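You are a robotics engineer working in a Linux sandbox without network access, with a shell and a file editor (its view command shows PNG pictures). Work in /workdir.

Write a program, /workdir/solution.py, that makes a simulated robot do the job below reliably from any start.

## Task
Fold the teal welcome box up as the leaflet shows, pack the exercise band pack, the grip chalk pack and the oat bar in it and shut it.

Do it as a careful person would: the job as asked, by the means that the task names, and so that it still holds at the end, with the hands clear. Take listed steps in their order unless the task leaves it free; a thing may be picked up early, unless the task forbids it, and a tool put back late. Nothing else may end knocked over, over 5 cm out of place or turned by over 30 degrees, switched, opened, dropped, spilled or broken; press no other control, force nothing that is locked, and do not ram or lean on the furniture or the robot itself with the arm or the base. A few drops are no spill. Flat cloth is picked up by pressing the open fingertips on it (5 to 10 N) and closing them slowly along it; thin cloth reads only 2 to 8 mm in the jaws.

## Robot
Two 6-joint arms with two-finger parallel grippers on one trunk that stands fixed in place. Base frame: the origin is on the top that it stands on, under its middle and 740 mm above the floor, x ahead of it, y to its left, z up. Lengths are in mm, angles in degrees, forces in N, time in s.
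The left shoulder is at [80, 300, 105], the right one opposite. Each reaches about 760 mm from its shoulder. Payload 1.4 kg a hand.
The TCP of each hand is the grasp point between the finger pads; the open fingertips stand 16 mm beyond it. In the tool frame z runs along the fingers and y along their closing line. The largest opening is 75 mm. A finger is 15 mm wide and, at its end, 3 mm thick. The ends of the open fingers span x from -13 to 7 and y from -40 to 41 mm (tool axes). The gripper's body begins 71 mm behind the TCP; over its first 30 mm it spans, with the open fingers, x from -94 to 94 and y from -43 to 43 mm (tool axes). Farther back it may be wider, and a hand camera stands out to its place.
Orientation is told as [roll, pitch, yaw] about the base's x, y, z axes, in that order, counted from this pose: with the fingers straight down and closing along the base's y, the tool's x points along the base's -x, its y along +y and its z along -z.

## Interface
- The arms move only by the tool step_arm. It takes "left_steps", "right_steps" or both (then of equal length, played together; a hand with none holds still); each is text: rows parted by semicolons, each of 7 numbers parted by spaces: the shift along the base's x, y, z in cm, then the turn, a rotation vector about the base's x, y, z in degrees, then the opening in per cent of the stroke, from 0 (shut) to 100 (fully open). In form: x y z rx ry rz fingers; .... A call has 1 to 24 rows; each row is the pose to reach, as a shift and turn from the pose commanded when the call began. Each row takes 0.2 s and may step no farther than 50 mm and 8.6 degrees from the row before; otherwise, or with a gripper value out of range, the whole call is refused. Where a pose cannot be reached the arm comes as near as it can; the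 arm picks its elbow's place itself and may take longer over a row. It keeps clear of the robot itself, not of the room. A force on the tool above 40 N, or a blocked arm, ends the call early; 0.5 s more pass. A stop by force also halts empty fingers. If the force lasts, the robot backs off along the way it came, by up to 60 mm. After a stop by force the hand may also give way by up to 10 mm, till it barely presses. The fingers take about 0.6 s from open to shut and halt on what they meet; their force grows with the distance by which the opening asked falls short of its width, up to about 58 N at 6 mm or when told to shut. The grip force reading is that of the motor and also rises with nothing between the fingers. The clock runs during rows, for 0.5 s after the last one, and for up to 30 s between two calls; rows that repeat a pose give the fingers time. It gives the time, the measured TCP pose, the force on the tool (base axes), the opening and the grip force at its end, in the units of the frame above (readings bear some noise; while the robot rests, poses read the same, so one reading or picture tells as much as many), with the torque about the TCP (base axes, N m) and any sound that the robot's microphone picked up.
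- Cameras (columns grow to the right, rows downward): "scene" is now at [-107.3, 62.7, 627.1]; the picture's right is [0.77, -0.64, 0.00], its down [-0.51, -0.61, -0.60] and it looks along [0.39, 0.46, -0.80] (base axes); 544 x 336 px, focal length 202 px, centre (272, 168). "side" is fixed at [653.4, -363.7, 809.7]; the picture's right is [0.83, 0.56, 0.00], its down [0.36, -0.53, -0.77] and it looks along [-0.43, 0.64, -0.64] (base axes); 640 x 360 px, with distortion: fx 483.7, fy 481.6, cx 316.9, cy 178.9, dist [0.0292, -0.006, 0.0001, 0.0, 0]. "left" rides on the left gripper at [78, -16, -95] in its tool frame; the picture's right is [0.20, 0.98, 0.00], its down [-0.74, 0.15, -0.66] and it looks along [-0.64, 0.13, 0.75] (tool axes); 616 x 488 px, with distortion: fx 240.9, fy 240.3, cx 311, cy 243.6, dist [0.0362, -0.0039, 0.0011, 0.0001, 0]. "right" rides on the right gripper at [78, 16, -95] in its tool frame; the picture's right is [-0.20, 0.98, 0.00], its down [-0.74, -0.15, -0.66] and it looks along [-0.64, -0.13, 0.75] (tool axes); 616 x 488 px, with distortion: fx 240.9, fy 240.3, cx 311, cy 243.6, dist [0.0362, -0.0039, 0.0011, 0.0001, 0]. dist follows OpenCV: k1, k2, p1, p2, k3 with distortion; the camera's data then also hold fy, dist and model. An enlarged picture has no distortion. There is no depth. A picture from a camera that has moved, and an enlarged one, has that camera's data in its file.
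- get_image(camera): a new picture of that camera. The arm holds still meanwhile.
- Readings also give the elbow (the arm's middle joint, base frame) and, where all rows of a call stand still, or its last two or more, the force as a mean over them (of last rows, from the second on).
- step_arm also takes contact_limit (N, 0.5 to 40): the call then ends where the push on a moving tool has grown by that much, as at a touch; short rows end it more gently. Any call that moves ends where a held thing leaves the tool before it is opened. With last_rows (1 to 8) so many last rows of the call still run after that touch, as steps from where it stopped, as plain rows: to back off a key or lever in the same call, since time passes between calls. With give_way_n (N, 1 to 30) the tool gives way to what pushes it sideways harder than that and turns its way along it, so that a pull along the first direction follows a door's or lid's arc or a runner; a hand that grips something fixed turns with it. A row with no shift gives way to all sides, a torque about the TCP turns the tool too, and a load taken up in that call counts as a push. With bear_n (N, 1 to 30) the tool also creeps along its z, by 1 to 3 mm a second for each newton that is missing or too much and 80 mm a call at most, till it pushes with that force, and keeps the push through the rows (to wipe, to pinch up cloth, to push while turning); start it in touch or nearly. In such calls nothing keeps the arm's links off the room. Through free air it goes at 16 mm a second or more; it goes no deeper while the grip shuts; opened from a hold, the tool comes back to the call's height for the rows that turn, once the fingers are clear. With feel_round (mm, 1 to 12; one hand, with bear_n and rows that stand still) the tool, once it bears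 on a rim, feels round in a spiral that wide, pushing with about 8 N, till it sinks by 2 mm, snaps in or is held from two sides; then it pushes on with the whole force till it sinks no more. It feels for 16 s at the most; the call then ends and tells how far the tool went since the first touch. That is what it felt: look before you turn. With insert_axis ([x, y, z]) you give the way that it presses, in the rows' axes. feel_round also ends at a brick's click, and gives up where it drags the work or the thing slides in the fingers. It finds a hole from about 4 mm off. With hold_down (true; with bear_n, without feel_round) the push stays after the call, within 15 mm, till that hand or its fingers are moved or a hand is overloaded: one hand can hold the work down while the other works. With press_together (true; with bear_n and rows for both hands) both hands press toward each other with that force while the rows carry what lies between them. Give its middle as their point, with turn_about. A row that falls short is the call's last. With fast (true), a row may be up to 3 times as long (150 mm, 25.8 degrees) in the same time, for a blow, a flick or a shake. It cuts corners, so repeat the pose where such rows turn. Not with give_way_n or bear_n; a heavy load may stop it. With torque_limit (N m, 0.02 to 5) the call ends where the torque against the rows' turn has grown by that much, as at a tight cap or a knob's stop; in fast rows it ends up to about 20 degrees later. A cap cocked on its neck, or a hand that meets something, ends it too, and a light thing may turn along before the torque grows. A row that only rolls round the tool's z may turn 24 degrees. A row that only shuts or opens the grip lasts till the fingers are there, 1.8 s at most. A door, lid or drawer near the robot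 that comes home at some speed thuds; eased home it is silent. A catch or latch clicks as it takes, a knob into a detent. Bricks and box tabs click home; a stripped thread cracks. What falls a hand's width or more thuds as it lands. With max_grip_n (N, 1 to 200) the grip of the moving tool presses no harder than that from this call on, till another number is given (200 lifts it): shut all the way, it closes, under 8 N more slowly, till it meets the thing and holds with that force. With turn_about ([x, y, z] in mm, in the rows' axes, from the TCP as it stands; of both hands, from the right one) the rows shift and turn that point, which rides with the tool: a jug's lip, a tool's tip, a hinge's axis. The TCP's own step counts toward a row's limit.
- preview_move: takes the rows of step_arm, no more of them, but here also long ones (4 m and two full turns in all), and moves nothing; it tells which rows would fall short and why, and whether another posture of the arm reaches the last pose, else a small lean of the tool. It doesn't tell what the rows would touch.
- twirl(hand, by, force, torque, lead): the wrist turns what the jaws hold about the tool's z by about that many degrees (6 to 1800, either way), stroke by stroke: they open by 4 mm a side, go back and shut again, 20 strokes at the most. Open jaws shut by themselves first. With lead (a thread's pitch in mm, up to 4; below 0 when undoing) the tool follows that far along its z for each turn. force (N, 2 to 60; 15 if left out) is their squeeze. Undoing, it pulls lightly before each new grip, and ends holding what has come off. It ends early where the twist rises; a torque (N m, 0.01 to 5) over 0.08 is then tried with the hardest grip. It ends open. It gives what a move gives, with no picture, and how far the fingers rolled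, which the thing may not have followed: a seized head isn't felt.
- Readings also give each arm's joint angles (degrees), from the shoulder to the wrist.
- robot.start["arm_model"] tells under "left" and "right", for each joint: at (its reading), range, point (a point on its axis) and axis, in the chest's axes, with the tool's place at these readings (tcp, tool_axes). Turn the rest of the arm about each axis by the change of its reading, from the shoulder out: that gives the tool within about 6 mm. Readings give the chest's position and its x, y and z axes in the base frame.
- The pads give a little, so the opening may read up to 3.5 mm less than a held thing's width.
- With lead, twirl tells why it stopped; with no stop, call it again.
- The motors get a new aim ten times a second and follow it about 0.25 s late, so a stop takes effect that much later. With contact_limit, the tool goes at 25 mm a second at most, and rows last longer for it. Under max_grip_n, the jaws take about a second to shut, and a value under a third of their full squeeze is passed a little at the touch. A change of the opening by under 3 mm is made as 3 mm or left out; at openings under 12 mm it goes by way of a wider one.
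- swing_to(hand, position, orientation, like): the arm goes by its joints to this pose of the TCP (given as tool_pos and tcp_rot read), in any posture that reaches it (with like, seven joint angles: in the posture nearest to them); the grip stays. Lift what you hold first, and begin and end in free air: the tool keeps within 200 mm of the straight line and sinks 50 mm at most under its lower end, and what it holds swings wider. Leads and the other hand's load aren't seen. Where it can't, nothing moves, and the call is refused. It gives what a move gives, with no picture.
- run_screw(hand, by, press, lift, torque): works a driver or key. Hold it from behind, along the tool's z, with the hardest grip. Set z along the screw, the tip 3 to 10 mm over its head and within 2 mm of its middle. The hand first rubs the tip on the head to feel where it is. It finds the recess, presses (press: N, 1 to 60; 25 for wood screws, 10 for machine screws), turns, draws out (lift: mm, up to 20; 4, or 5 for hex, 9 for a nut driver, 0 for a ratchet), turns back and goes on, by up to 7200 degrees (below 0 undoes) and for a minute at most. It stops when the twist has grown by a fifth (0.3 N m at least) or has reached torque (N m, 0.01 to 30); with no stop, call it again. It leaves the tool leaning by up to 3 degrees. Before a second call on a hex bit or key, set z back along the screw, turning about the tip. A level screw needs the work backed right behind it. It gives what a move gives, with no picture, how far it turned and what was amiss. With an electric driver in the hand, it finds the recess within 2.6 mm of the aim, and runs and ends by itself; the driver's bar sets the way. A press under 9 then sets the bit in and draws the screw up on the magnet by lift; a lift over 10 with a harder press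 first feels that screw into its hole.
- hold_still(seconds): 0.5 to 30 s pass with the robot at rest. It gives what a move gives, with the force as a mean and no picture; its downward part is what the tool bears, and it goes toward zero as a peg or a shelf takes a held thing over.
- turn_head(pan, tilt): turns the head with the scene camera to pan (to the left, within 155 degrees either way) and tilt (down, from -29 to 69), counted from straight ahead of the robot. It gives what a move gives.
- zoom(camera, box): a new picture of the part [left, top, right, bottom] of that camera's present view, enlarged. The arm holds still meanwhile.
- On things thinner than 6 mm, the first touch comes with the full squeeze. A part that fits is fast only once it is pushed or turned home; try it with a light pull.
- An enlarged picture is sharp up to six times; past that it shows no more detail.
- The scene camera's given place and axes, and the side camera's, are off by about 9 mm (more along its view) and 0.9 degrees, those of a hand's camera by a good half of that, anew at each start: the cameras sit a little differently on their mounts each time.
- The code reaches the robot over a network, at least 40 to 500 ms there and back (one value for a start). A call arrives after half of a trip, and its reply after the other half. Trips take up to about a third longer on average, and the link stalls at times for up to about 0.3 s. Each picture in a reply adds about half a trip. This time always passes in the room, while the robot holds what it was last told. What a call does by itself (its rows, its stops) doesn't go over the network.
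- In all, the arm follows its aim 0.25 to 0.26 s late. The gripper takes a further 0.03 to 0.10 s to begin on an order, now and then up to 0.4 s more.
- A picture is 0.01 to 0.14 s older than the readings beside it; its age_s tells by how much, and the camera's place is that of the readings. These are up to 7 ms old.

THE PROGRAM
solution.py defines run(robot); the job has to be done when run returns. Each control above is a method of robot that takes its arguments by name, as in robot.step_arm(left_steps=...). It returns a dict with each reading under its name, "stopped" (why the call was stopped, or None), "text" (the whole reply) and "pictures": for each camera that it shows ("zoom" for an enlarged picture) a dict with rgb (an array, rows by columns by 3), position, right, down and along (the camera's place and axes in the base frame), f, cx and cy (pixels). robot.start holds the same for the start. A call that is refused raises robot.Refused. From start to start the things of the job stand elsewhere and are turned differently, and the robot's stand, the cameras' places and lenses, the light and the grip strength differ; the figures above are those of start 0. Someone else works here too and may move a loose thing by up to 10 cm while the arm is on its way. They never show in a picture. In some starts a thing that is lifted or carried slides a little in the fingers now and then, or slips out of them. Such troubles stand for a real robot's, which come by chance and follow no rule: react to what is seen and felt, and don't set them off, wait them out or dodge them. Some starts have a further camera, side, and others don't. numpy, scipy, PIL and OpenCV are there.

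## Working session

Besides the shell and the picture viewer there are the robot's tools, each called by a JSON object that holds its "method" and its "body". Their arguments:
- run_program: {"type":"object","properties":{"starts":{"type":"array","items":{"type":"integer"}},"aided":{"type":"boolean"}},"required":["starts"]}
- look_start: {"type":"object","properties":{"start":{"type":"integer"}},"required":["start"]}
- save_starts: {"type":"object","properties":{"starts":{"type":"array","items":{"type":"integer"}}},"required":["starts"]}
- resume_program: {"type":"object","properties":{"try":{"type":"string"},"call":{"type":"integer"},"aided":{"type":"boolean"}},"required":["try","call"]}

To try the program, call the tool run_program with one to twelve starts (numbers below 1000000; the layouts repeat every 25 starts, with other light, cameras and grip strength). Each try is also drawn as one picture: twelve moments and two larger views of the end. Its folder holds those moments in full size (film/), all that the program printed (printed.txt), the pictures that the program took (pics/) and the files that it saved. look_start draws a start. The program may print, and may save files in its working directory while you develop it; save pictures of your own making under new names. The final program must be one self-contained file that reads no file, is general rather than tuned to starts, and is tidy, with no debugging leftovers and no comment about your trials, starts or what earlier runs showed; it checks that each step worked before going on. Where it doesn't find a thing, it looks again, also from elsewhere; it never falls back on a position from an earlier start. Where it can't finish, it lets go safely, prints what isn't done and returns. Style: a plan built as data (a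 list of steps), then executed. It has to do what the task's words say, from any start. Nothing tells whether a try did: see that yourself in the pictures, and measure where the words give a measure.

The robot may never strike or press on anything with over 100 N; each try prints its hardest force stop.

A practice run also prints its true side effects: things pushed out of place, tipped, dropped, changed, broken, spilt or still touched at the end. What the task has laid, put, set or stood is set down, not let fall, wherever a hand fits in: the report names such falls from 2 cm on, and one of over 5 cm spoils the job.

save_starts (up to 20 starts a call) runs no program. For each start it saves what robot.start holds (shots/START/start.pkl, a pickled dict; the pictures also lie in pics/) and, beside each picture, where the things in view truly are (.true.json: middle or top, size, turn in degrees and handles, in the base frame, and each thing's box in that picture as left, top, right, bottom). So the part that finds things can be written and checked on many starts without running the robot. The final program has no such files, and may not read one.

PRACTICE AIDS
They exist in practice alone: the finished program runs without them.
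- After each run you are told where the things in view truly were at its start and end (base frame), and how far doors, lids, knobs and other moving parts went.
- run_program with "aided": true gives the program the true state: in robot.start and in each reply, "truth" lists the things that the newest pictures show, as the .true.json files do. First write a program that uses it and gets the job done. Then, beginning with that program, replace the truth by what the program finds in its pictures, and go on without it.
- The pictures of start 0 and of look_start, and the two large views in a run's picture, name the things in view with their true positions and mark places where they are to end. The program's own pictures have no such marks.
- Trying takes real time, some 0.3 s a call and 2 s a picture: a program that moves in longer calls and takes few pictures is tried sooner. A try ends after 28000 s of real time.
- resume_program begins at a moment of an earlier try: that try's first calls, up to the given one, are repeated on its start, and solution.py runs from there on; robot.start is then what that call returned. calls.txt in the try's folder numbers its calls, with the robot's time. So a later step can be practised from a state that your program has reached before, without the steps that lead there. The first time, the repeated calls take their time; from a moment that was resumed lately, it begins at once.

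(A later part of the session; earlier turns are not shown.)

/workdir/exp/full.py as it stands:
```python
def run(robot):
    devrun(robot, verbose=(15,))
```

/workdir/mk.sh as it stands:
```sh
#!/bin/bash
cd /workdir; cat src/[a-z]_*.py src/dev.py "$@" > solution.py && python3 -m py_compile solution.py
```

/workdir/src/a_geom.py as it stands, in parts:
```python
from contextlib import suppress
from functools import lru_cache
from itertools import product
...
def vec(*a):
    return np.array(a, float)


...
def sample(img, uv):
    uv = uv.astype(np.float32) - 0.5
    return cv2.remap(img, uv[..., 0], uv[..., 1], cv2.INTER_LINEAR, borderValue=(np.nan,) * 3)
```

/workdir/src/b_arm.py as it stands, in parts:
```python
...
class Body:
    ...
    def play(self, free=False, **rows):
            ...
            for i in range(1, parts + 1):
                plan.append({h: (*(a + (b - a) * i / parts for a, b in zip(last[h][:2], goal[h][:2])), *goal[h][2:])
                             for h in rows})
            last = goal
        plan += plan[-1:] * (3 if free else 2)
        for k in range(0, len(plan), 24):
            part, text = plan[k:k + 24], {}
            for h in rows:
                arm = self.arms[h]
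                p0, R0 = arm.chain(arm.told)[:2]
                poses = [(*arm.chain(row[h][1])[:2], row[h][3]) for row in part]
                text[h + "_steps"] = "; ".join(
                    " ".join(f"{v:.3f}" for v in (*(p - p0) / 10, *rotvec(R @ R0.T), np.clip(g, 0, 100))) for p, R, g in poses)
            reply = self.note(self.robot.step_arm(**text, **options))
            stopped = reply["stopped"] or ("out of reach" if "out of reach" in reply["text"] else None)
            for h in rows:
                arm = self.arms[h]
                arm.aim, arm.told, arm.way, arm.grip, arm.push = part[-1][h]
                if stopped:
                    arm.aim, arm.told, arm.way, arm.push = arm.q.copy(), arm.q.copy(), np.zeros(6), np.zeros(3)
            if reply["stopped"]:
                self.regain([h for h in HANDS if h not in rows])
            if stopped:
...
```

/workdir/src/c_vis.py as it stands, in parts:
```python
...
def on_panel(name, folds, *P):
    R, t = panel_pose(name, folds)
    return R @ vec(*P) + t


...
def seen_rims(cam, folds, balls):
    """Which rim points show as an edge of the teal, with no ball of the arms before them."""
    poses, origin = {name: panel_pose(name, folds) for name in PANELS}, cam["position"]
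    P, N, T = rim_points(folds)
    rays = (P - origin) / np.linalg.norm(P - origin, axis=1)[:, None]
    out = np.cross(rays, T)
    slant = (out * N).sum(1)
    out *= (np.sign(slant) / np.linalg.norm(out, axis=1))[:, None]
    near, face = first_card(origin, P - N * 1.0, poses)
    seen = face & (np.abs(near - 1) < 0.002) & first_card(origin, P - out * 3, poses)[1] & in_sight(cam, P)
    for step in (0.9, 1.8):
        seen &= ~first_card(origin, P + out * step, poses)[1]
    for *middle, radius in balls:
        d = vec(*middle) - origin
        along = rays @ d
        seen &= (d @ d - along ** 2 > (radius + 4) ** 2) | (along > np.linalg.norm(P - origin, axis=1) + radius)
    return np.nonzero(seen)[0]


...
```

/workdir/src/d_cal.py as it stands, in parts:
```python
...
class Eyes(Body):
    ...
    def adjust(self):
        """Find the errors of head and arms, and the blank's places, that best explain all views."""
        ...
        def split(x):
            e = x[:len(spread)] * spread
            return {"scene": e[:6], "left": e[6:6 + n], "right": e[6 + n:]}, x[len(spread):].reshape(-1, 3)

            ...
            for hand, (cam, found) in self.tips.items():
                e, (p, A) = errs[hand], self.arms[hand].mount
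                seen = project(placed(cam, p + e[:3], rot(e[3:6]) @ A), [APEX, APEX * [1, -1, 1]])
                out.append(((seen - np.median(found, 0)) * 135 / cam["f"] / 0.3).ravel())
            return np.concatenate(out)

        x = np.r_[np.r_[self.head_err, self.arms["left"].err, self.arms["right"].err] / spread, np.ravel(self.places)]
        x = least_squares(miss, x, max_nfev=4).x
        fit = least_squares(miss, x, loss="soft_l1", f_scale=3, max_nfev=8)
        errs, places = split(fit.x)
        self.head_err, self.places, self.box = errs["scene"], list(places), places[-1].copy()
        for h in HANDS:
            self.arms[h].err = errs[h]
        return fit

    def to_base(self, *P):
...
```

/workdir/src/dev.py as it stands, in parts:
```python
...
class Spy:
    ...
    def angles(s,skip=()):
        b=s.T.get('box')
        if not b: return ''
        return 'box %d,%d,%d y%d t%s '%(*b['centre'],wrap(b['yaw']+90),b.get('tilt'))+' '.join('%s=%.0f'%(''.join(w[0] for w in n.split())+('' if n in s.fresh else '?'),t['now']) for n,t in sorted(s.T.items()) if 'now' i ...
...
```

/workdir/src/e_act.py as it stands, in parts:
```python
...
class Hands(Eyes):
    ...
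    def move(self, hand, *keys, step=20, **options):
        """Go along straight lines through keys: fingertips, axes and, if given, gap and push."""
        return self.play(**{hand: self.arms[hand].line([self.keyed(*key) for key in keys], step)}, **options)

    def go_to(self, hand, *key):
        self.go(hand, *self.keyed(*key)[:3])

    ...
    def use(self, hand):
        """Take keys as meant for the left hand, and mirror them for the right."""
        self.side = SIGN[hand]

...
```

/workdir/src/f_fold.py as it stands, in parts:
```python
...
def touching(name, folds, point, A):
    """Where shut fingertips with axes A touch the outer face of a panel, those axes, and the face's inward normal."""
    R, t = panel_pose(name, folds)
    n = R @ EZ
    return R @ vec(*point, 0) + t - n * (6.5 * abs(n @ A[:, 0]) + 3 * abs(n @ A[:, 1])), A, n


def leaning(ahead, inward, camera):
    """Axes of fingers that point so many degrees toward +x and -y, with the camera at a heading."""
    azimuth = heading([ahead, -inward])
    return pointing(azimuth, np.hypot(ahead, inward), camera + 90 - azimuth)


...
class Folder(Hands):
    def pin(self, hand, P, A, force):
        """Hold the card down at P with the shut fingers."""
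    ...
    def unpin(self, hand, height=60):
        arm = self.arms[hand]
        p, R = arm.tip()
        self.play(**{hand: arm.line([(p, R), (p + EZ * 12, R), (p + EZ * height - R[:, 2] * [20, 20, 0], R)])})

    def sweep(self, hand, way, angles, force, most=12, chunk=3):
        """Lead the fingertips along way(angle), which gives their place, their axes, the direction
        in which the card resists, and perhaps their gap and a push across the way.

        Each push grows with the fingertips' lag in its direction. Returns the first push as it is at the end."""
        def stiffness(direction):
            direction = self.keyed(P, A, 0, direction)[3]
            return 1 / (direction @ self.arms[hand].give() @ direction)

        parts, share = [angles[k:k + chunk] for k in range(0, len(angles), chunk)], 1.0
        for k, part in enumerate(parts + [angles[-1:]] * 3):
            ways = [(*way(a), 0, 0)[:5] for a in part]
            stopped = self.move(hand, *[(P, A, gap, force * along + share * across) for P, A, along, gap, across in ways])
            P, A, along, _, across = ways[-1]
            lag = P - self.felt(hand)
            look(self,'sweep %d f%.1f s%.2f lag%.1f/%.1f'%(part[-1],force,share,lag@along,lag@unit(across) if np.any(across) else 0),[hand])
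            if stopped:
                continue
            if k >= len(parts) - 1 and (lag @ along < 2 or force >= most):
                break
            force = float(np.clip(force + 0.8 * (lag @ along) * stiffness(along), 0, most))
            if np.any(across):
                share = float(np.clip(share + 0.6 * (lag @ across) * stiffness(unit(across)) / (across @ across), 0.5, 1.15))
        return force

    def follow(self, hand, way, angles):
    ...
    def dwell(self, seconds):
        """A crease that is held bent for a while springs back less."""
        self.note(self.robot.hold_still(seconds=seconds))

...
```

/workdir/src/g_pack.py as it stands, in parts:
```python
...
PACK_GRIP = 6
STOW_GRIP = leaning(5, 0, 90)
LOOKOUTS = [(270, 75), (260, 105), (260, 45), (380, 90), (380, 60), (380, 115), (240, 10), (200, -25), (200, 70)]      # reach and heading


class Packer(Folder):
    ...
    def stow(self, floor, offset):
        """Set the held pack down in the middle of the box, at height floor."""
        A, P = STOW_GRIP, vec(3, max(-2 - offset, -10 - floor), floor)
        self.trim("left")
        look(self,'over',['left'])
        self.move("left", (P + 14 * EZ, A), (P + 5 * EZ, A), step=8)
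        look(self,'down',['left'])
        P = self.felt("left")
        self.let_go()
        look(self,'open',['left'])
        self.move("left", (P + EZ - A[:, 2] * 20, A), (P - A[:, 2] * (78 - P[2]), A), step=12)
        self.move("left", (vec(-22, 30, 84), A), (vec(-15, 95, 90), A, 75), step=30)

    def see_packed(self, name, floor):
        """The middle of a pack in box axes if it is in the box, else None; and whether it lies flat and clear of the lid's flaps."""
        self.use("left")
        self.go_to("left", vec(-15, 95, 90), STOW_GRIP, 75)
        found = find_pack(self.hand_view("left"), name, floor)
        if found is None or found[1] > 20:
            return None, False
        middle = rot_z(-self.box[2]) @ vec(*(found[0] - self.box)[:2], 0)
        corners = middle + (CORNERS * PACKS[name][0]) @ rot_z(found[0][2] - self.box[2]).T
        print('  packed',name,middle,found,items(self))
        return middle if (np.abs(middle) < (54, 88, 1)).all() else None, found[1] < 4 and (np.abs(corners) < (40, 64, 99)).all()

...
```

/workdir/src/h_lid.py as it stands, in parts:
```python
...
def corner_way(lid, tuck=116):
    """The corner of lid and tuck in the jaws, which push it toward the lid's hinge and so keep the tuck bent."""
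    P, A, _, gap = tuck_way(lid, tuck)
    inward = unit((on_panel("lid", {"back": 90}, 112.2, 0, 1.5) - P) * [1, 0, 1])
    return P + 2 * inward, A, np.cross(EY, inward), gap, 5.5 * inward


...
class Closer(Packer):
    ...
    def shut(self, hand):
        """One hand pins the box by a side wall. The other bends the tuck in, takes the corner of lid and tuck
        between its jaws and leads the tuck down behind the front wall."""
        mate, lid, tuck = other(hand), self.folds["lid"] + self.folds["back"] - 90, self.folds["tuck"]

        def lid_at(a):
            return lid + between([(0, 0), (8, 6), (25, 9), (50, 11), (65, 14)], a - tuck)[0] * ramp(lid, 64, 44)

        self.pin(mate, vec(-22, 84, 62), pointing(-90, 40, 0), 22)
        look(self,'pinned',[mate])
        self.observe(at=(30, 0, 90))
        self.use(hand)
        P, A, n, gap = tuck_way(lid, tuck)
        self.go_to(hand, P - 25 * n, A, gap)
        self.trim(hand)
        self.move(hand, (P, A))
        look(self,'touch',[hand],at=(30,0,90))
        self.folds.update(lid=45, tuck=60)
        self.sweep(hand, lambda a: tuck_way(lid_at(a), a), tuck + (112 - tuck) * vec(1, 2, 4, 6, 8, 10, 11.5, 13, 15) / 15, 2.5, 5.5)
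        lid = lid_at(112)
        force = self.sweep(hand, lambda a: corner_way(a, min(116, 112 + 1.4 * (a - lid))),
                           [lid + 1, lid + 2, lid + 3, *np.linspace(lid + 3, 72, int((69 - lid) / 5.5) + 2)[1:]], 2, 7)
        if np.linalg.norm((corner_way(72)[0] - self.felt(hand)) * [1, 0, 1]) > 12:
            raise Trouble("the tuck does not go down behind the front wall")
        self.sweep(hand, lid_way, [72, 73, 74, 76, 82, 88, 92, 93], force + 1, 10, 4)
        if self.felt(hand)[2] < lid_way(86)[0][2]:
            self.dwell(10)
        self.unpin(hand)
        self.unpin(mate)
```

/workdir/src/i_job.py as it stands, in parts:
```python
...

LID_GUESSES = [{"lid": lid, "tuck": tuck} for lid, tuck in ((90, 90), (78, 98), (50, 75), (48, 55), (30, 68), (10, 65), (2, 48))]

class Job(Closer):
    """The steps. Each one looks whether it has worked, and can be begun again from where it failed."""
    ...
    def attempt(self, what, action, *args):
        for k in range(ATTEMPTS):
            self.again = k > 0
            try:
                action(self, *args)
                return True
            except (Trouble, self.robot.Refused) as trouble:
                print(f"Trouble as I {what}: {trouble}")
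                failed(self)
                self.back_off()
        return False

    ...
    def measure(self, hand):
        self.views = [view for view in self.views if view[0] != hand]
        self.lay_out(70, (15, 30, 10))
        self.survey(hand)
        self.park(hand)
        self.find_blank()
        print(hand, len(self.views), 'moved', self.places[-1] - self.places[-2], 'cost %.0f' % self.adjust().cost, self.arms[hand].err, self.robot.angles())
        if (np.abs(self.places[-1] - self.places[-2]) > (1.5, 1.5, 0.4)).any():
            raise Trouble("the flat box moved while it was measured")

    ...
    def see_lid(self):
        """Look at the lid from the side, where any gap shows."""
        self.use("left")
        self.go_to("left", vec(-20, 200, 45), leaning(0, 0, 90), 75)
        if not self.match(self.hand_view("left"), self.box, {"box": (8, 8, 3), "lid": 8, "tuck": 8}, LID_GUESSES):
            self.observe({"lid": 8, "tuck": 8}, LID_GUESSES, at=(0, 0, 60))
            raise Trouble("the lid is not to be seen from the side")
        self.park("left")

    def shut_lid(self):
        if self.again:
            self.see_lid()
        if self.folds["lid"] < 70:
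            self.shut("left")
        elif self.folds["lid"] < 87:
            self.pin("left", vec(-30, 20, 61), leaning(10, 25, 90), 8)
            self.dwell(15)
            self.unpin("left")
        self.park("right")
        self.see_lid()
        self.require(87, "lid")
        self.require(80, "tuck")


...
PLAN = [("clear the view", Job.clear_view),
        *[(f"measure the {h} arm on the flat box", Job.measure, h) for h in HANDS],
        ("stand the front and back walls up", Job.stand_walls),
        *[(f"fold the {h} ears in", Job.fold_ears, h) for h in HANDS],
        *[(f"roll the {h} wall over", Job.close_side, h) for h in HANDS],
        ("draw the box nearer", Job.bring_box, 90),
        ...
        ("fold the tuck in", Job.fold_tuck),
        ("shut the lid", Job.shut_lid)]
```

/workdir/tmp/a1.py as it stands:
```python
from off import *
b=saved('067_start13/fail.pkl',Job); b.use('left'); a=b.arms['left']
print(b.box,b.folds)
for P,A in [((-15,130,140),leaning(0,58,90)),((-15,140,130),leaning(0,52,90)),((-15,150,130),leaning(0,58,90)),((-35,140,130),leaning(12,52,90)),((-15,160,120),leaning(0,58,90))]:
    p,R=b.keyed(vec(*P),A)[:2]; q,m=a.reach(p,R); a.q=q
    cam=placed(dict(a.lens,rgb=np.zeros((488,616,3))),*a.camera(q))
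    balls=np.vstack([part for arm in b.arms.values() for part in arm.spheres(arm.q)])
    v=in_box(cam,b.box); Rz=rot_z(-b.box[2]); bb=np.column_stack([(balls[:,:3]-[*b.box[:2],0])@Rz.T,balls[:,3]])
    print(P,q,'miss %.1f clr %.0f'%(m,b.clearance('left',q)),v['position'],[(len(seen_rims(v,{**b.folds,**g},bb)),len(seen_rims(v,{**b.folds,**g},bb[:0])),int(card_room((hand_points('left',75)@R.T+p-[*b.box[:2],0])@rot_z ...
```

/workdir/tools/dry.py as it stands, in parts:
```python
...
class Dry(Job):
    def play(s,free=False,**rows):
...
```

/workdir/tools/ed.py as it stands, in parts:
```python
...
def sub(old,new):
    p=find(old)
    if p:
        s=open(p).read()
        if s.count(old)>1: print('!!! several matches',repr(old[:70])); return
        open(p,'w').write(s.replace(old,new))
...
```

```bash
cd /workdir && cat tools/ed.py && cat > tmp/e1.py <<'E'
from ed import *
sub('''            arm = self.arms[h]
            arm.told, arm.way = arm.q.copy(), np.zeros(6)
            push, arm.push = arm.push, np.zeros(3)
            if np.linalg.norm(push) > 0.5:
                self.play(**{h: [(arm.aim, arm.grip, push * part) for part in (0.4, 0.7, 1)]})
''','''            arm = self.arms[h]
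            rows = [(arm.aim, arm.grip, arm.push * part) for part in (0.4, 0.7, 1)]
            arm.told, arm.way, arm.push = arm.q.copy(), np.zeros(6), np.zeros(3)
            for _ in range(4):
                if np.linalg.norm(rows[-1][2]) < 0.5 or not self.play(**{h: rows}):
                    break
''')
sub('''        d = vec(*middle) - origin
        along = rays @ d
        seen &= (d @ d - along ** 2 > (radius + 4) ** 2) | (along > np.linalg.norm(P - origin, axis=1) + radius)
''','''        d = vec(*middle) - origin
        along = rays @ d
        seen &= (d @ d - along ** 2 > (radius + 4) ** 2) | (along > np.linalg.norm(P - origin, axis=1) + radius) | (along < radius)
''')
sub('''    uv = uv.astype(np.float32) - 0.5
    return cv2''','''    uv = uv.astype(np.float32) - 0.5
    if not uv.size:
        return uv[..., 0]
    return cv2''')
sub('''        self.go_to("left", vec(-20, 200, 45), leaning(0, 0, 90), 75)''','''        self.go_to("left", vec(-15, 140, 130), leaning(0, 52, 90), 75)''')
sub('''        self.move("left", (vec(-22, 30, 84), A), (vec(-15, 95, 90), A, 75), step=30)
''','''        self.move("left", (vec(-22, 30, 84), A), (PACK_VIEW, A, 75), step=30)
''')
sub('''        self.go_to("left", vec(-15, 95, 90), STOW_GRIP, 75)''','''        self.go_to("left", PACK_VIEW, STOW_GRIP, 75)''')
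sub('''STOW_GRIP = leaning(5, 0, 90)
''','''STOW_GRIP = leaning(5, 0, 90)
PACK_VIEW = vec(-20, 42, 92)
''')
sub('''found[1] < 4 and (np.abs(corners) < (40, 64, 99)).all()''','''found[1] < 5 and (np.abs(corners) < (40, 69, 99)).all()''')
sub('''        force = self.sweep(hand, lambda a: corner_way(a, min(116, 112 + 1.4 * (a - lid))),
                           [lid + 1,''','''        self.sweep(hand, lambda a: corner_way(a, min(116, 112 + 1.4 * (a - lid))),
                   [lid + 1,''')
sub('''[72, 73, 74, 76, 82, 88, 92, 93], force + 1, 10, 4)''','''[72, 73, 74, 76, 82, 88, 92, 93], 4.5, 10, 4)''')
sub('''        self.unpin(hand)
        self.unpin(mate)''','''        self.unpin(hand)
        self.unpin(mate)

    def press_lid(self, hand):
        """Press down a lid whose tuck is already behind the front wall."""
        def way(a):
            return touching("lid", {"back": 90, "lid": a}, (195, 20), leaning(10, 25, 90))

        self.use(hand)
        start = self.folds["lid"] + self.folds["back"] - 100
        self.go_to(hand, *way(start)[:2], 0)
        self.sweep(hand, way, np.linspace(start + 4, 93, 9), 3, 10)
        self.dwell(10)
        self.unpin(hand)''')
sub('''        if self.folds["lid"] < 70:
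            self.shut("left")
        elif self.folds["lid"] < 87:
            self.pin("left", vec(-30, 20, 61), leaning(10, 25, 90), 8)
            self.dwell(15)
            self.unpin("left")
''','''        x, _, z = on_panel("tuck", self.folds, 268, 0, 1.5)
        if x < -56 or z > 60:
            self.shut("left")
        else:
            self.press_lid("left")
''')
sub('''((90, 90), (78, 98), (50, 75),''','''((90, 90), (78, 98), (65, 104), (50, 75),''')
sub('''        Each push grows with the fingertips' lag in its direction. Returns the first push as it is at the end."""''','''        Each push grows with the fingertips' lag in its direction."""''')
sub('''0.5, 1.15))
        return force
''','''0.5, 1.15))
''')
E
./py tmp/e1.py && grep -n "= self.sweep\|return self.sweep" src/*.py; ./py tmp/a1.py | head -4 | tail -2; grep CHECKPOINT runs/067_start22/printed.txt | tail -3;  grep CHECKPOINT runs/067_start13/printed.txt | tail -3
```

```text
import glob
def find(old):
    hits=[p for p in sorted(glob.glob('/workdir/src/[a-z]_*.py'))+['/workdir/src/dev.py'] if old in open(p).read()]
    if len(hits)!=1: print('!!! NO UNIQUE FILE for',repr(old[:70]),hits); return None
    return hits[0]
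def sub(old,new):
    p=find(old)
    if p:
        s=open(p).read()
        if s.count(old)>1: print('!!! several matches',repr(old[:70])); return
        open(p,'w').write(s.replace(old,new))
def cut(a,b,new):
    "replace from marker a up to (not including) marker b (None: the end of the file)"
    p=find(a)
    if p:
        s=open(p).read(); i=s.index(a); j=len(s) if b is None else s.index(b,i+1); open(p,'w').write(s[:i]+new+s[j:])
(-15, 140, 130) [ 15.1 -27.9 129.   56.   37.8 -61.9] miss 0.0 clr 86 [-30.1 286.8 134.1] [(136, 136, 83), (177, 177, 81), (167, 167, 68), (171, 171, 63), (147, 147, 64), (137, 159, 59), (131, 186, 59), (138, 193, 62)]
(-15, 150, 130) [  7.  -27.1 131.   60.3  30.  -72.2] miss 0.0 clr 83 [-30.1 296.4 118.7] [(135, 135, 89), (155, 155, 88), (164, 164, 77), (104, 104, 74), (127, 127, 74), (161, 167, 69), (146, 182, 69), (142, 187, 72)]
CHECKPOINT s13 call 519
CHECKPOINT s14 call 533
CHECKPOINT fail call 583
CHECKPOINT s13 call 515
CHECKPOINT s14 call 530
CHECKPOINT fail call 574
```

```bash
cd /workdir && cat > tmp/e2.py <<'E'
from ed import *
sub('''from contextlib import suppress
''','''"""Fold the teal mailer box up, pack three things in it and shut it.

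The arms and cameras are first measured against the flat blank. After that each fold is a
fingertip path in the box's own axes, and each step is checked by camera, jaws or sound.
Lengths are in mm, angles in degrees and forces in N.
"""
from contextlib import suppress
''')
sub('''        print(hand, len(self.views), 'moved', self.places[-1] - self.places[-2], 'cost %.0f' % self.adjust().cost, self.arms[hand].err, self.robot.angles())
''','''        self.adjust()
        print(hand, len(self.views), 'moved', self.places[-1] - self.places[-2], self.arms[hand].err, self.robot.angles())
''')
sub('''        fit = least_squares(miss, x, loss="soft_l1", f_scale=3, max_nfev=8)
        errs, places = split(fit.x)
''','''        errs, places = split(least_squares(miss, x, loss="soft_l1", f_scale=3, max_nfev=8).x)
''')
sub('''            self.arms[h].err = errs[h]
        return fit
''','''            self.arms[h].err = errs[h]
''')
sub('''        ("shut the lid", Job.shut_lid)]''','''        ("shut the lid", Job.shut_lid)]


def run(robot):
    job = Job(robot)
    for k, step in enumerate(PLAN):
        if not job.attempt(*step):
            print("Not done: " + "; ".join(what for what, *_ in PLAN[k:]) + ".")
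            return
    print("The box is folded, packed and shut.")''')
sub('''            except (Trouble, self.robot.Refused) as trouble:
                print(f"Trouble as I {what}: {trouble}")''','''            except (Trouble, self.robot.Refused, ValueError, cv2.error) as trouble:
                print(f"Could not {what}: {trouble}.")''')
E
./py tmp/e2.py
cat > final.sh <<'E'
#!/bin/bash
cd /workdir
cat src/[a-z]_*.py | grep -vP '^\s*(if least < 0: )?((look|seen|failed)\(self|print\((?!f?"))' > ${1:-solution.py}
python3 -m py_compile ${1:-solution.py}
E
chmod +x final.sh; for f in src/[a-z]_*.py; do tail -c1 $f | xxd -p; done | tr '\n' ' '; ./final.sh tmp/final.py; wc tmp/final.py; grep -n "print\|'" tmp/final.py | grep -v '"""\|#' | cut -c1-170; python3 -m pyflakes tmp/final.py 2>&1 | head; grep -n "Trouble as" tools/*.py
```

```text
 1980 12601 93931 tmp/final.py
4:fingertip path in the box's own axes, and each step is checked by camera, jaws or sound.
879:        raise Trouble("the flat box and the table's edge are not to be seen")
938:            raise Trouble(f"the {hand} hand's camera does not show the flat box and the fingertips")
1756:                print(f"Could not {what}: {trouble}.")
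1895:            raise Trouble("the side wall's tabs did not click home")
1978:            print("Not done: " + "; ".join(what for what, *_ in PLAN[k:]) + ".")
1980:    print("The box is folded, packed and shut.")
python3.13: No module named pyflakes
tools/dry.py:40:    except Trouble as e: return b,str(e)bash: xxd: command not found
bash: xxd: command not found
bash: xxd: command not found
bash: xxd: command not found
bash: xxd: command not found
bash: xxd: command not found
bash: xxd: command not found
bash: xxd: command not found
bash: xxd: command not found
```

```bash
cd /workdir && ./mk.sh exp/full.py && rm -rf old/src_068 && cp -r src old/src_068
```

```text
(no output)
```

{"method": "run_program", "body": {"starts": [26,27,28,29,30,31,32,33,34,35,36,37], "aided": true}}

```text
start 26: the program ran to its end; ended at 1401 s after 556 calls; force stops 0; side effects: none; picture: runs/068_start26/film.png
truly, at the start (base frame, mm): teal welcome box middle [198.0, 163.0, 2.0], turned 104.0 degrees; exercise band pack middle [50.0, 468.0, 17.0], turned 94.0 degrees; teal welcome box inside top [194.0, 162.0, 3.0], turned 104.0 degrees; grip chalk pack middle [140.0, 469.0, 17.0], turned 91.0 degrees; oat bar middle [225.0, 469.0, 16.0], turned 87.0 degrees; teal welcome box right front ear middle [252.0, 288.0, 2.0], turned to -0.0 degrees (shut 90.0, open 0.0); teal welcome box front wall middle [279.0, 183.0, 2.0], turned to 0.0 degrees (shut 90.0, open 0.0); teal welcome box right outer wall middle [170.0, 277.0, 2.0], turned to -0.0 degrees (shut 90.0, open 0.0); teal welcome box left front ear middle [304.0, 77.0, 2.0], turned to -0.0 degrees (shut 90.0, open 0.0); teal welcome box right wall top middle [162.0, 308.0, 2.0], turned to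 0.0 degrees (shut 90.0, open 0.0); teal welcome box right inner wall middle [155.0, 339.0, 2.0], turned to 0.0 degrees (shut 90.0, open 0.0); teal welcome box left outer wall middle [227.0, 49.0, 2.0], turned to -0.0 degrees (shut 90.0, open 0.0); welcome box board middle [145.0, 469.0, 4.0], turned 90.0 degrees; teal welcome box right back ear middle [93.0, 249.0, 2.0], turned to 0.0 degrees (shut 90.0, open 0.0); teal welcome box back wall middle [118.0, 143.0, 2.0], turned to -0.0 degrees (shut 90.0, open 0.0); teal welcome box left wall top middle [234.0, 17.0, 2.0], turned to 0.0 degrees (shut 90.0, open 0.0)
truly, at the end (base frame, mm): teal welcome box middle [256.0, 2.0, 2.0], turned -90.0 degrees; exercise band pack middle [259.0, 5.0, 12.0], turned -90.0 degrees; teal welcome box inside top [260.0, 2.0, 3.0], turned -90.0 degrees; grip chalk pack middle [261.0, 10.0, 29.0], turned -89.0 degrees; oat bar middle [262.0, 6.0, 45.0], turned -89.0 degrees; welcome box board middle [145.0, 469.0, 4.0], turned 90.0 degrees; teal welcome box left wall top middle [256.0, 87.0, 60.0], turned to 88.4 degrees (shut 90.0, open 0.0); teal welcome box left outer wall middle [256.0, 91.0, 31.0], turned to 89.5 degrees (shut 90.0, open 0.0); teal welcome box left front ear middle [225.0, 87.0, 29.0], turned to 89.5 degrees (shut 90.0, open 0.0); teal welcome box right wall top middle [257.0, -83.0, 60.0], turned to 89.6 degrees (shut 90.0, open 0.0); teal welcome box left inner wall middle [256.0, 83.0, 31.0], turned to 90.9 degrees (shut 90.0, open 0.0); teal welcome box left back ear middle [286.0, 87.0, 29.0], turned to 89.5 degrees (shut 90.0, open 0.0); teal welcome box right outer wall middle [257.0, -86.0, 31.0], turned to 89.5 degrees (shut 90.0, open 0.0); teal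 welcome box right front ear middle [226.0, -83.0, 29.0], turned to 89.8 degrees (shut 90.0, open 0.0); teal welcome box left lid wing middle [257.0, 76.0, 36.0], turned to 98.9 degrees (shut 90.0, open 0.0); teal welcome box right inner wall middle [257.0, -79.0, 31.0], turned to 89.7 degrees (shut 90.0, open 0.0)
truly, parts that move: teal welcome box right front ear turns from 90 (shut) to 0 (open) degrees: -0 at the start, -8.6 to 157 on the way, 89.8 at the end; teal welcome box front wall turns from 90 (shut) to 0 (open) degrees: 0 at the start, 0 to 140.6 on the way, 89.3 at the end; teal welcome box right outer wall turns from 90 (shut) to 0 (open) degrees: -0 at the start, -0 to 90.6 on the way, 89.5 at the end; teal welcome box left front ear turns from 90 (shut) to 0 (open) degrees: -0 at the start, -8.6 to 155.9 on the way, 89.5 at the end; teal welcome box right wall top turns from 90 (shut) to 0 (open) degrees: 0 at the start, 0 to 99.2 on the way, 89.6 at the end; teal welcome box right inner wall turns from 90 (shut) to 0 (open) degrees: 0 at the start, 0 to 106.2 on the way, 89.7 at the end; teal welcome box left outer wall turns from 90 (shut) to 0 (open) degrees: -0 at the start, -0.6 to 90.6 on the way, 89.5 at the end; teal welcome box right back ear turns from 90 (shut) to 0 (open) degrees: 0 at the start, 0 to 159 on the way, 90.1 at the end
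                                                                                                                                                                                                                                                                                                                                                                                                                                                                                                                                                                                                                                                                                                                                                                                                                                                                                                                                                                                                                                                                                                                                                                                                                                                                                                                                                                                                                                                                                                                                                                                                                                                                                                                                                                                                                                                                                                                                                                                                                                                                                                                                                                                                                                                                                                                                                                 

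box 256,2,2 y0 t0 bw?=91 fw?=89 lbe=90 lfe=90 liw=91 llw=99 low=90 lwt=88 l?=91 rbe?=90 rfe=90 riw=90 rlw?=103 row=90 rwt=90 tf?=88 exerc [259.   5.  12.] y-90 t0 grip  [261.  10.  29.] y-89 t0 oat b [262.   6.  45.] y-89 t0

start 27: the program ran to its end; ended at 1262 s after 584 calls; force stops 0; side effects: none; picture: runs/068_start27/film.png
truly, at the start (base frame, mm): teal welcome box middle [234.0, 227.0, 2.0], turned 75.0 degrees; exercise band pack middle [53.0, 546.0, 17.0], turned 121.0 degrees; teal welcome box inside top [230.0, 228.0, 3.0], turned 75.0 degrees; grip chalk pack middle [133.0, 587.0, 17.0], turned 117.0 degrees; oat bar middle [209.0, 626.0, 16.0], turned 114.0 degrees; teal welcome box right front ear middle [341.0, 310.0, 2.0], turned to -0.0 degrees (shut 90.0, open 0.0); teal welcome box front wall middle [314.0, 205.0, 2.0], turned to 0.0 degrees (shut 90.0, open 0.0); teal welcome box right outer wall middle [265.0, 340.0, 2.0], turned to -0.0 degrees (shut 90.0, open 0.0); teal welcome box right wall top middle [274.0, 372.0, 2.0], turned to 0.0 degrees (shut 90.0, open 0.0); teal welcome box right inner wall middle [282.0, 402.0, 2.0], turned to 0.0 degrees (shut 90.0, open 0.0); teal welcome box right back ear middle [184.0, 353.0, 2.0], turned to 0.0 degrees (shut 90.0, open 0.0); teal welcome box left front ear middle [284.0, 101.0, 2.0], turned to -0.0 degrees (shut 90.0, open 0.0); teal welcome box back wall middle [154.0, 249.0, 2.0], turned to -0.0 degrees (shut 90.0, open 0.0); teal welcome box left outer wall middle [203.0, 114.0, 2.0], turned to -0.0 degrees (shut 90.0, open 0.0); teal welcome box left wall top middle [194.0, 82.0, 2.0], turned to 0.0 degrees (shut 90.0, open 0.0); teal welcome box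 right lid wing middle [101.0, 365.0, 2.0], turned to 0.0 degrees (shut 90.0, open 0.0)
truly, at the end (base frame, mm): teal welcome box middle [252.0, -5.0, 2.0], turned -91.0 degrees; exercise band pack middle [255.0, -5.0, 12.0], turned -90.0 degrees; grip chalk pack middle [256.0, -1.0, 29.0], turned -91.0 degrees; oat bar middle [253.0, -3.0, 45.0], turned -91.0 degrees; teal welcome box right wall top middle [252.0, -90.0, 60.0], turned to 90.6 degrees (shut 90.0, open 0.0); teal welcome box right outer wall middle [251.0, -93.0, 31.0], turned to 89.5 degrees (shut 90.0, open 0.0); teal welcome box right front ear middle [221.0, -89.0, 29.0], turned to 89.7 degrees (shut 90.0, open 0.0); teal welcome box right inner wall middle [252.0, -86.0, 31.0], turned to 88.7 degrees (shut 90.0, open 0.0); teal welcome box right back ear middle [281.0, -90.0, 29.0], turned to 89.7 degrees (shut 90.0, open 0.0); teal welcome box left wall top middle [253.0, 81.0, 60.0], turned to 87.7 degrees (shut 90.0, open 0.0); teal welcome box left outer wall middle [253.0, 84.0, 31.0], turned to 89.5 degrees (shut 90.0, open 0.0); teal welcome box left front ear middle [223.0, 81.0, 29.0], turned to 89.5 degrees (shut 90.0, open 0.0); teal welcome box right lid wing middle [252.0, -78.0, 36.0], turned to 100.6 degrees (shut 90.0, open 0.0); teal welcome box left inner wall middle [253.0, 77.0, 31.0], turned to 91.6 degrees (shut 90.0, open 0.0); teal welcome box left back ear middle [283.0, 80.0, 29.0], turned to 89.5 degrees (shut 90.0, open 0.0); teal welcome box left lid wing middle [254.0, 67.0, 37.0], turned to 103.2 degrees (shut 90.0, open 0.0)
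truly, parts that move: teal welcome box right front ear turns from 90 (shut) to 0 (open) degrees: -0 at the start, -7.5 to 158.6 on the way, 89.7 at the end; teal welcome box front wall turns from 90 (shut) to 0 (open) degrees: 0 at the start, 0 to 140 on the way, 89.2 at the end; teal welcome box right outer wall turns from 90 (shut) to 0 (open) degrees: -0 at the start, -0 to 90.5 on the way, 89.5 at the end; teal welcome box right wall top turns from 90 (shut) to 0 (open) degrees: 0 at the start, 0 to 98.3 on the way, 90.6 at the end; teal welcome box right inner wall turns from 90 (shut) to 0 (open) degrees: 0 at the start, 0 to 107.2 on the way, 88.7 at the end; teal welcome box right back ear turns from 90 (shut) to 0 (open) degrees: 0 at the start, 0 to 158 on the way, 89.7 at the end; teal welcome box left front ear turns from 90 (shut) to 0 (open) degrees: -0 at the start, -7.5 to 155.7 on the way, 89.5 at the end; teal welcome box back wall turns from 90 (shut) to 0 (open) degrees: -0 at the start, -0 to 133.1 on the way, 91.2 at the end
                                                                                                                                                                                                                                                                                                                                                                                                                                                                                                                                                                                                                                                                                                                                                                                                                                                                                                                                                                                                                                                                                                                                                                                                                                                                                                                                                                                       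                                                                                                                                                                                                                                                                                                                                                                                                                                                                                                                                                                                                                                                                                                                                                                                                                                                                                                                                                                        

box 252,-5,2 y-1 t0 bw?=91 fw?=89 lbe=90 lfe=90 liw=92 llw?=103 low=90 lwt=88 l?=91 rbe=90 rfe=90 riw=89 rlw=101 row=90 rwt=91 tf?=88 exerc [255.  -5.  12.] y-90 t0 grip  [256.  -1.  29.] y-91 t0 oat b [253.  -3.  45.] y-91 t0

start 28: the program ran to its end; ended at 1256 s after 566 calls; force stops 0; side effects: none; picture: runs/068_start28/film.png
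truly, at the start (base frame, mm): teal welcome box middle [229.0, 235.0, 2.0], turned 101.0 degrees; exercise band pack middle [30.0, 503.0, 17.0], turned 116.0 degrees; teal welcome box inside top [225.0, 234.0, 3.0], turned 101.0 degrees; grip chalk pack middle [113.0, 537.0, 17.0], turned 112.0 degrees; oat bar middle [192.0, 569.0, 16.0], turned 109.0 degrees; teal welcome box front wall middle [310.0, 251.0, 2.0], turned to 0.0 degrees (shut 90.0, open 0.0); teal welcome box right front ear middle [288.0, 358.0, 2.0], turned to -0.0 degrees (shut 90.0, open 0.0); teal welcome box left front ear middle [330.0, 144.0, 2.0], turned to -0.0 degrees (shut 90.0, open 0.0); teal welcome box right outer wall middle [206.0, 351.0, 2.0], turned to -0.0 degrees (shut 90.0, open 0.0); teal welcome box right wall top middle [200.0, 382.0, 2.0], turned to 0.0 degrees (shut 90.0, open 0.0); teal welcome box left outer wall middle [252.0, 120.0, 2.0], turned to -0.0 degrees (shut 90.0, open 0.0); teal welcome box right inner wall middle [194.0, 413.0, 2.0], turned to 0.0 degrees (shut 90.0, open 0.0); teal welcome box left wall top middle [258.0, 88.0, 2.0], turned to 0.0 degrees (shut 90.0, open 0.0); teal welcome box back wall middle [148.0, 219.0, 2.0], turned to -0.0 degrees (shut 90.0, open 0.0); teal welcome box left inner wall middle [264.0, 57.0, 2.0], turned to 0.0 degrees (shut 90.0, open 0.0); teal welcome box right back ear middle [128.0, 326.0, 2.0], turned to 0.0 degrees (shut 90.0, open 0.0)
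truly, at the end (base frame, mm): teal welcome box middle [256.0, -12.0, 2.0], turned -91.0 degrees; exercise band pack middle [258.0, -11.0, 12.0], turned -90.0 degrees; teal welcome box inside top [260.0, -12.0, 3.0], turned -91.0 degrees; grip chalk pack middle [260.0, -7.0, 29.0], turned -89.0 degrees; oat bar middle [257.0, -6.0, 45.0], turned -91.0 degrees; teal welcome box right wall top middle [255.0, -97.0, 60.0], turned to 89.4 degrees (shut 90.0, open 0.0); teal welcome box right outer wall middle [255.0, -101.0, 31.0], turned to 89.5 degrees (shut 90.0, open 0.0); teal welcome box right front ear middle [224.0, -97.0, 29.0], turned to 89.9 degrees (shut 90.0, open 0.0); welcome box board middle [118.0, 539.0, 4.0], turned 112.0 degrees; teal welcome box right inner wall middle [255.0, -94.0, 31.0], turned to 89.9 degrees (shut 90.0, open 0.0); teal welcome box right back ear middle [285.0, -97.0, 29.0], turned to 90.0 degrees (shut 90.0, open 0.0); teal welcome box right lid wing middle [256.0, -85.0, 36.0], turned to 101.6 degrees (shut 90.0, open 0.0); teal welcome box left wall top middle [257.0, 73.0, 60.0], turned to 86.8 degrees (shut 90.0, open 0.0); teal welcome box left outer wall middle [257.0, 76.0, 31.0], turned to 89.5 degrees (shut 90.0, open 0.0); teal welcome box left front ear middle [226.0, 73.0, 29.0], turned to 89.5 degrees (shut 90.0, open 0.0); teal welcome box left inner wall middle [257.0, 69.0, 31.0], turned to 92.5 degrees (shut 90.0, open 0.0)
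truly, parts that move: teal welcome box front wall turns from 90 (shut) to 0 (open) degrees: 0 at the start, 0 to 139.7 on the way, 89.3 at the end; teal welcome box right front ear turns from 90 (shut) to 0 (open) degrees: -0 at the start, -7 to 156.8 on the way, 89.9 at the end; teal welcome box left front ear turns from 90 (shut) to 0 (open) degrees: -0 at the start, -7 to 154 on the way, 89.5 at the end; teal welcome box right outer wall turns from 90 (shut) to 0 (open) degrees: -0 at the start, -0 to 90.5 on the way, 89.5 at the end; teal welcome box right wall top turns from 90 (shut) to 0 (open) degrees: 0 at the start, 0 to 98.4 on the way, 89.4 at the end; teal welcome box left outer wall turns from 90 (shut) to 0 (open) degrees: -0 at the start, -0.6 to 90.5 on the way, 89.5 at the end; teal welcome box right inner wall turns from 90 (shut) to 0 (open) degrees: 0 at the start, 0 to 105.9 on the way, 89.9 at the end; teal welcome box left wall top turns from 90 (shut) to 0 (open) degrees: 0 at the start, 0 to 90.1 on the way, 86.8 at the end
                                                                                                                                                                                                                                                                                                                                                                                                                                                                                                                                                                                                                                                                                                                                                                                                                                                                                                                                                                                                                                                                                                                                                                                                                                                                                                                                                                                    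                                                                                                                                                                                                                                                                                                                                                                                                                                                                                                                                                                                                                                                                                                                                                                                                                                                                                                                                                                         

box 256,-12,2 y-1 t0 bw?=91 fw?=89 lbe?=90 lfe=90 liw=92 llw?=103 low=90 lwt=87 l?=92 rbe=90 rfe=90 riw=90 rlw=102 row=90 rwt=89 tf?=88 exerc [258. -11.  12.] y-90 t0 grip  [260.  -7.  29.] y-89 t0 oat b [257.  -6.  45.] y-91 t0

start 29: the program ran to its end; ended at 1405 s after 618 calls; force stops 0; side effects: none; picture: runs/068_start29/film.png
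truly, at the start (base frame, mm): teal welcome box middle [201.0, 206.0, 2.0], turned 94.0 degrees; exercise band pack middle [58.0, 532.0, 17.0], turned 112.0 degrees; teal welcome box inside top [197.0, 206.0, 3.0], turned 94.0 degrees; grip chalk pack middle [143.0, 560.0, 17.0], turned 108.0 degrees; oat bar middle [224.0, 586.0, 16.0], turned 105.0 degrees; teal welcome box right front ear middle [275.0, 320.0, 2.0], turned to -0.0 degrees (shut 90.0, open 0.0); teal welcome box front wall middle [283.0, 212.0, 2.0], turned to 0.0 degrees (shut 90.0, open 0.0); teal welcome box right outer wall middle [193.0, 323.0, 2.0], turned to -0.0 degrees (shut 90.0, open 0.0); teal welcome box right wall top middle [191.0, 356.0, 2.0], turned to 0.0 degrees (shut 90.0, open 0.0); teal welcome box left front ear middle [289.0, 103.0, 2.0], turned to -0.0 degrees (shut 90.0, open 0.0); teal welcome box right inner wall middle [189.0, 387.0, 2.0], turned to 0.0 degrees (shut 90.0, open 0.0); teal welcome box left outer wall middle [209.0, 89.0, 2.0], turned to -0.0 degrees (shut 90.0, open 0.0); teal welcome box right back ear middle [112.0, 309.0, 2.0], turned to 0.0 degrees (shut 90.0, open 0.0); teal welcome box back wall middle [118.0, 201.0, 2.0], turned to -0.0 degrees (shut 90.0, open 0.0); teal welcome box left wall top middle [211.0, 57.0, 2.0], turned to 0.0 degrees (shut 90.0, open 0.0); teal welcome box left inner wall middle [213.0, 25.0, 2.0], turned to 0.0 degrees (shut 90.0, open 0.0)
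truly, at the end (base frame, mm): teal welcome box middle [252.0, 0.0, 2.0], turned -90.0 degrees; exercise band pack middle [255.0, 2.0, 12.0], turned -90.0 degrees; teal welcome box inside top [256.0, 0.0, 3.0], turned -90.0 degrees; grip chalk pack middle [254.0, 3.0, 28.0], turned -90.0 degrees; oat bar middle [255.0, 5.0, 45.0], turned -90.0 degrees; welcome box board middle [148.0, 562.0, 4.0], turned 108.0 degrees; teal welcome box left wall top middle [252.0, 86.0, 60.0], turned to 86.5 degrees (shut 90.0, open 0.0); teal welcome box right wall top middle [252.0, -85.0, 60.0], turned to 88.2 degrees (shut 90.0, open 0.0); teal welcome box left outer wall middle [252.0, 89.0, 31.0], turned to 89.5 degrees (shut 90.0, open 0.0); teal welcome box right outer wall middle [252.0, -88.0, 31.0], turned to 89.5 degrees (shut 90.0, open 0.0); teal welcome box left front ear middle [221.0, 85.0, 29.0], turned to 89.5 degrees (shut 90.0, open 0.0); teal welcome box right front ear middle [221.0, -85.0, 29.0], turned to 89.6 degrees (shut 90.0, open 0.0); teal welcome box left inner wall middle [252.0, 82.0, 31.0], turned to 92.8 degrees (shut 90.0, open 0.0); teal welcome box right back ear middle [282.0, -85.0, 29.0], turned to 89.5 degrees (shut 90.0, open 0.0); teal welcome box right inner wall middle [252.0, -81.0, 31.0], turned to 91.1 degrees (shut 90.0, open 0.0); teal welcome box left back ear middle [282.0, 85.0, 29.0], turned to 89.5 degrees (shut 90.0, open 0.0)
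truly, parts that move: teal welcome box right front ear turns from 90 (shut) to 0 (open) degrees: -0 at the start, -7.9 to 157.7 on the way, 89.6 at the end; teal welcome box front wall turns from 90 (shut) to 0 (open) degrees: 0 at the start, 0 to 140.2 on the way, 89.4 at the end; teal welcome box right outer wall turns from 90 (shut) to 0 (open) degrees: -0 at the start, -0 to 90.5 on the way, 89.5 at the end; teal welcome box right wall top turns from 90 (shut) to 0 (open) degrees: 0 at the start, 0 to 98.2 on the way, 88.2 at the end; teal welcome box left front ear turns from 90 (shut) to 0 (open) degrees: -0 at the start, -7.9 to 155.1 on the way, 89.5 at the end; teal welcome box right inner wall turns from 90 (shut) to 0 (open) degrees: 0 at the start, 0 to 108.3 on the way, 91.1 at the end; teal welcome box left outer wall turns from 90 (shut) to 0 (open) degrees: -0 at the start, -0.6 to 90.5 on the way, 89.5 at the end; teal welcome box right back ear turns from 90 (shut) to 0 (open) degrees: 0 at the start, -0.2 to 159.5 on the way, 89.5 at the end
                                                                                                                                                                                                                                                                                                                                                                                                                                                                                                                                                                                                                                                                                                                                                                                                                                                                                                                                                                                                                                                                                                                                                                                                                                                                                                                                                                         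                                                                                                                                                                                                                                                                                                                                                                                                                                                                                                                                                                                                                                                                                                                                                                                                                                                                                     
retry#429 the grip chalk pack does not get to the box | retry#600 the lid is not folded far enough
box 252,0,2 y0 t0 bw?=91 fw?=89 lbe=90 lfe=90 liw=93 llw?=103 low=90 lwt=86 l?=92 rbe=90 rfe=90 riw=91 rlw?=100 row=90 rwt=88 tf?=88 exerc [255.   2.  12.] y-90 t0 grip  [254.   3.  28.] y-90 t0 oat b [255.   5.  45.] y-90 t0

start 30: the program ran to its end; ended at 1452 s after 600 calls; force stops 0; side effects: none; picture: runs/068_start30/film.png
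truly, at the start (base frame, mm): teal welcome box middle [226.0, 240.0, 2.0], turned 105.0 degrees; exercise band pack middle [10.0, 559.0, 17.0], turned 103.0 degrees; teal welcome box inside top [222.0, 239.0, 3.0], turned 105.0 degrees; grip chalk pack middle [99.0, 573.0, 17.0], turned 99.0 degrees; oat bar middle [183.0, 587.0, 16.0], turned 96.0 degrees; teal welcome box front wall middle [305.0, 262.0, 2.0], turned to 0.0 degrees (shut 90.0, open 0.0); teal welcome box right front ear middle [275.0, 366.0, 2.0], turned to -0.0 degrees (shut 90.0, open 0.0); teal welcome box left front ear middle [333.0, 157.0, 2.0], turned to -0.0 degrees (shut 90.0, open 0.0); teal welcome box right outer wall middle [194.0, 353.0, 2.0], turned to -0.0 degrees (shut 90.0, open 0.0); teal welcome box left outer wall middle [257.0, 126.0, 2.0], turned to -0.0 degrees (shut 90.0, open 0.0); teal welcome box right wall top middle [186.0, 384.0, 2.0], turned to 0.0 degrees (shut 90.0, open 0.0); teal welcome box left wall top middle [265.0, 95.0, 2.0], turned to 0.0 degrees (shut 90.0, open 0.0); teal welcome box right inner wall middle [177.0, 415.0, 2.0], turned to 0.0 degrees (shut 90.0, open 0.0); teal welcome box left inner wall middle [274.0, 65.0, 2.0], turned to 0.0 degrees (shut 90.0, open 0.0); teal welcome box back wall middle [145.0, 218.0, 2.0], turned to -0.0 degrees (shut 90.0, open 0.0); teal welcome box right back ear middle [118.0, 323.0, 2.0], turned to 0.0 degrees (shut 90.0, open 0.0)
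truly, at the end (base frame, mm): teal welcome box middle [248.0, -1.0, 2.0], turned -90.0 degrees; exercise band pack middle [249.0, 0.0, 12.0], turned -90.0 degrees; teal welcome box inside top [252.0, -1.0, 3.0], turned -90.0 degrees; grip chalk pack middle [251.0, 2.0, 29.0], turned -90.0 degrees; oat bar middle [251.0, 4.0, 45.0], turned -90.0 degrees; teal welcome box right wall top middle [248.0, -86.0, 60.0], turned to 89.0 degrees (shut 90.0, open 0.0); teal welcome box right outer wall middle [248.0, -90.0, 31.0], turned to 89.5 degrees (shut 90.0, open 0.0); teal welcome box left wall top middle [248.0, 84.0, 60.0], turned to 87.4 degrees (shut 90.0, open 0.0); teal welcome box left outer wall middle [248.0, 88.0, 31.0], turned to 89.5 degrees (shut 90.0, open 0.0); teal welcome box right front ear middle [217.0, -86.0, 29.0], turned to 89.9 degrees (shut 90.0, open 0.0); teal welcome box right back ear middle [278.0, -86.0, 29.0], turned to 89.9 degrees (shut 90.0, open 0.0); teal welcome box right inner wall middle [248.0, -82.0, 31.0], turned to 90.3 degrees (shut 90.0, open 0.0); teal welcome box left front ear middle [218.0, 84.0, 29.0], turned to 89.5 degrees (shut 90.0, open 0.0); teal welcome box left back ear middle [278.0, 84.0, 29.0], turned to 89.5 degrees (shut 90.0, open 0.0); teal welcome box left inner wall middle [248.0, 80.0, 31.0], turned to 91.9 degrees (shut 90.0, open 0.0); teal welcome box right lid wing middle [249.0, -74.0, 36.0], turned to 100.6 degrees (shut 90.0, open 0.0)
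truly, parts that move: teal welcome box front wall turns from 90 (shut) to 0 (open) degrees: 0 at the start, 0 to 140.7 on the way, 89.4 at the end; teal welcome box right front ear turns from 90 (shut) to 0 (open) degrees: -0 at the start, -8.9 to 157 on the way, 89.9 at the end; teal welcome box left front ear turns from 90 (shut) to 0 (open) degrees: -0 at the start, -8.9 to 159.4 on the way, 89.5 at the end; teal welcome box right outer wall turns from 90 (shut) to 0 (open) degrees: -0 at the start, -0 to 90.5 on the way, 89.5 at the end; teal welcome box left outer wall turns from 90 (shut) to 0 (open) degrees: -0 at the start, -0.6 to 90.6 on the way, 89.5 at the end; teal welcome box right wall top turns from 90 (shut) to 0 (open) degrees: 0 at the start, 0 to 99.2 on the way, 89 at the end; teal welcome box left wall top turns from 90 (shut) to 0 (open) degrees: 0 at the start, -0.1 to 93.7 on the way, 87.4 at the end; teal welcome box right inner wall turns from 90 (shut) to 0 (open) degrees: 0 at the start, 0 to 105.5 on the way, 90.3 at the end
                                                                                                                                                                                                                                                                                                                                                                                                                                                                                                                                                                                                                                                                                                                                                                                                                                                                                                                                                                                                                                                                                                                                                                                                                                                                                                                                                                               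                                                                                                                                                                                                                                                                                                                                                                                                                                                                                                                                                                                                                                                                                                                                                                                                                                                                                                                                 
retry#423 the grip chalk pack is not in the jaws
box 248,-1,2 y0 t0 bw?=91 fw?=89 lbe=90 lfe=90 liw=92 llw?=103 low=90 lwt=87 l?=92 rbe=90 rfe=90 riw=90 rlw=101 row=90 rwt=89 tf?=88 exerc [249.   0.  12.] y-90 t0 grip  [251.   2.  29.] y-90 t0 oat b [251.   4.  45.] y-90 t0

start 31: the program ran to its end; ended at 1307 s after 594 calls; force stops 0; side effects: none; picture: runs/068_start31/film.png
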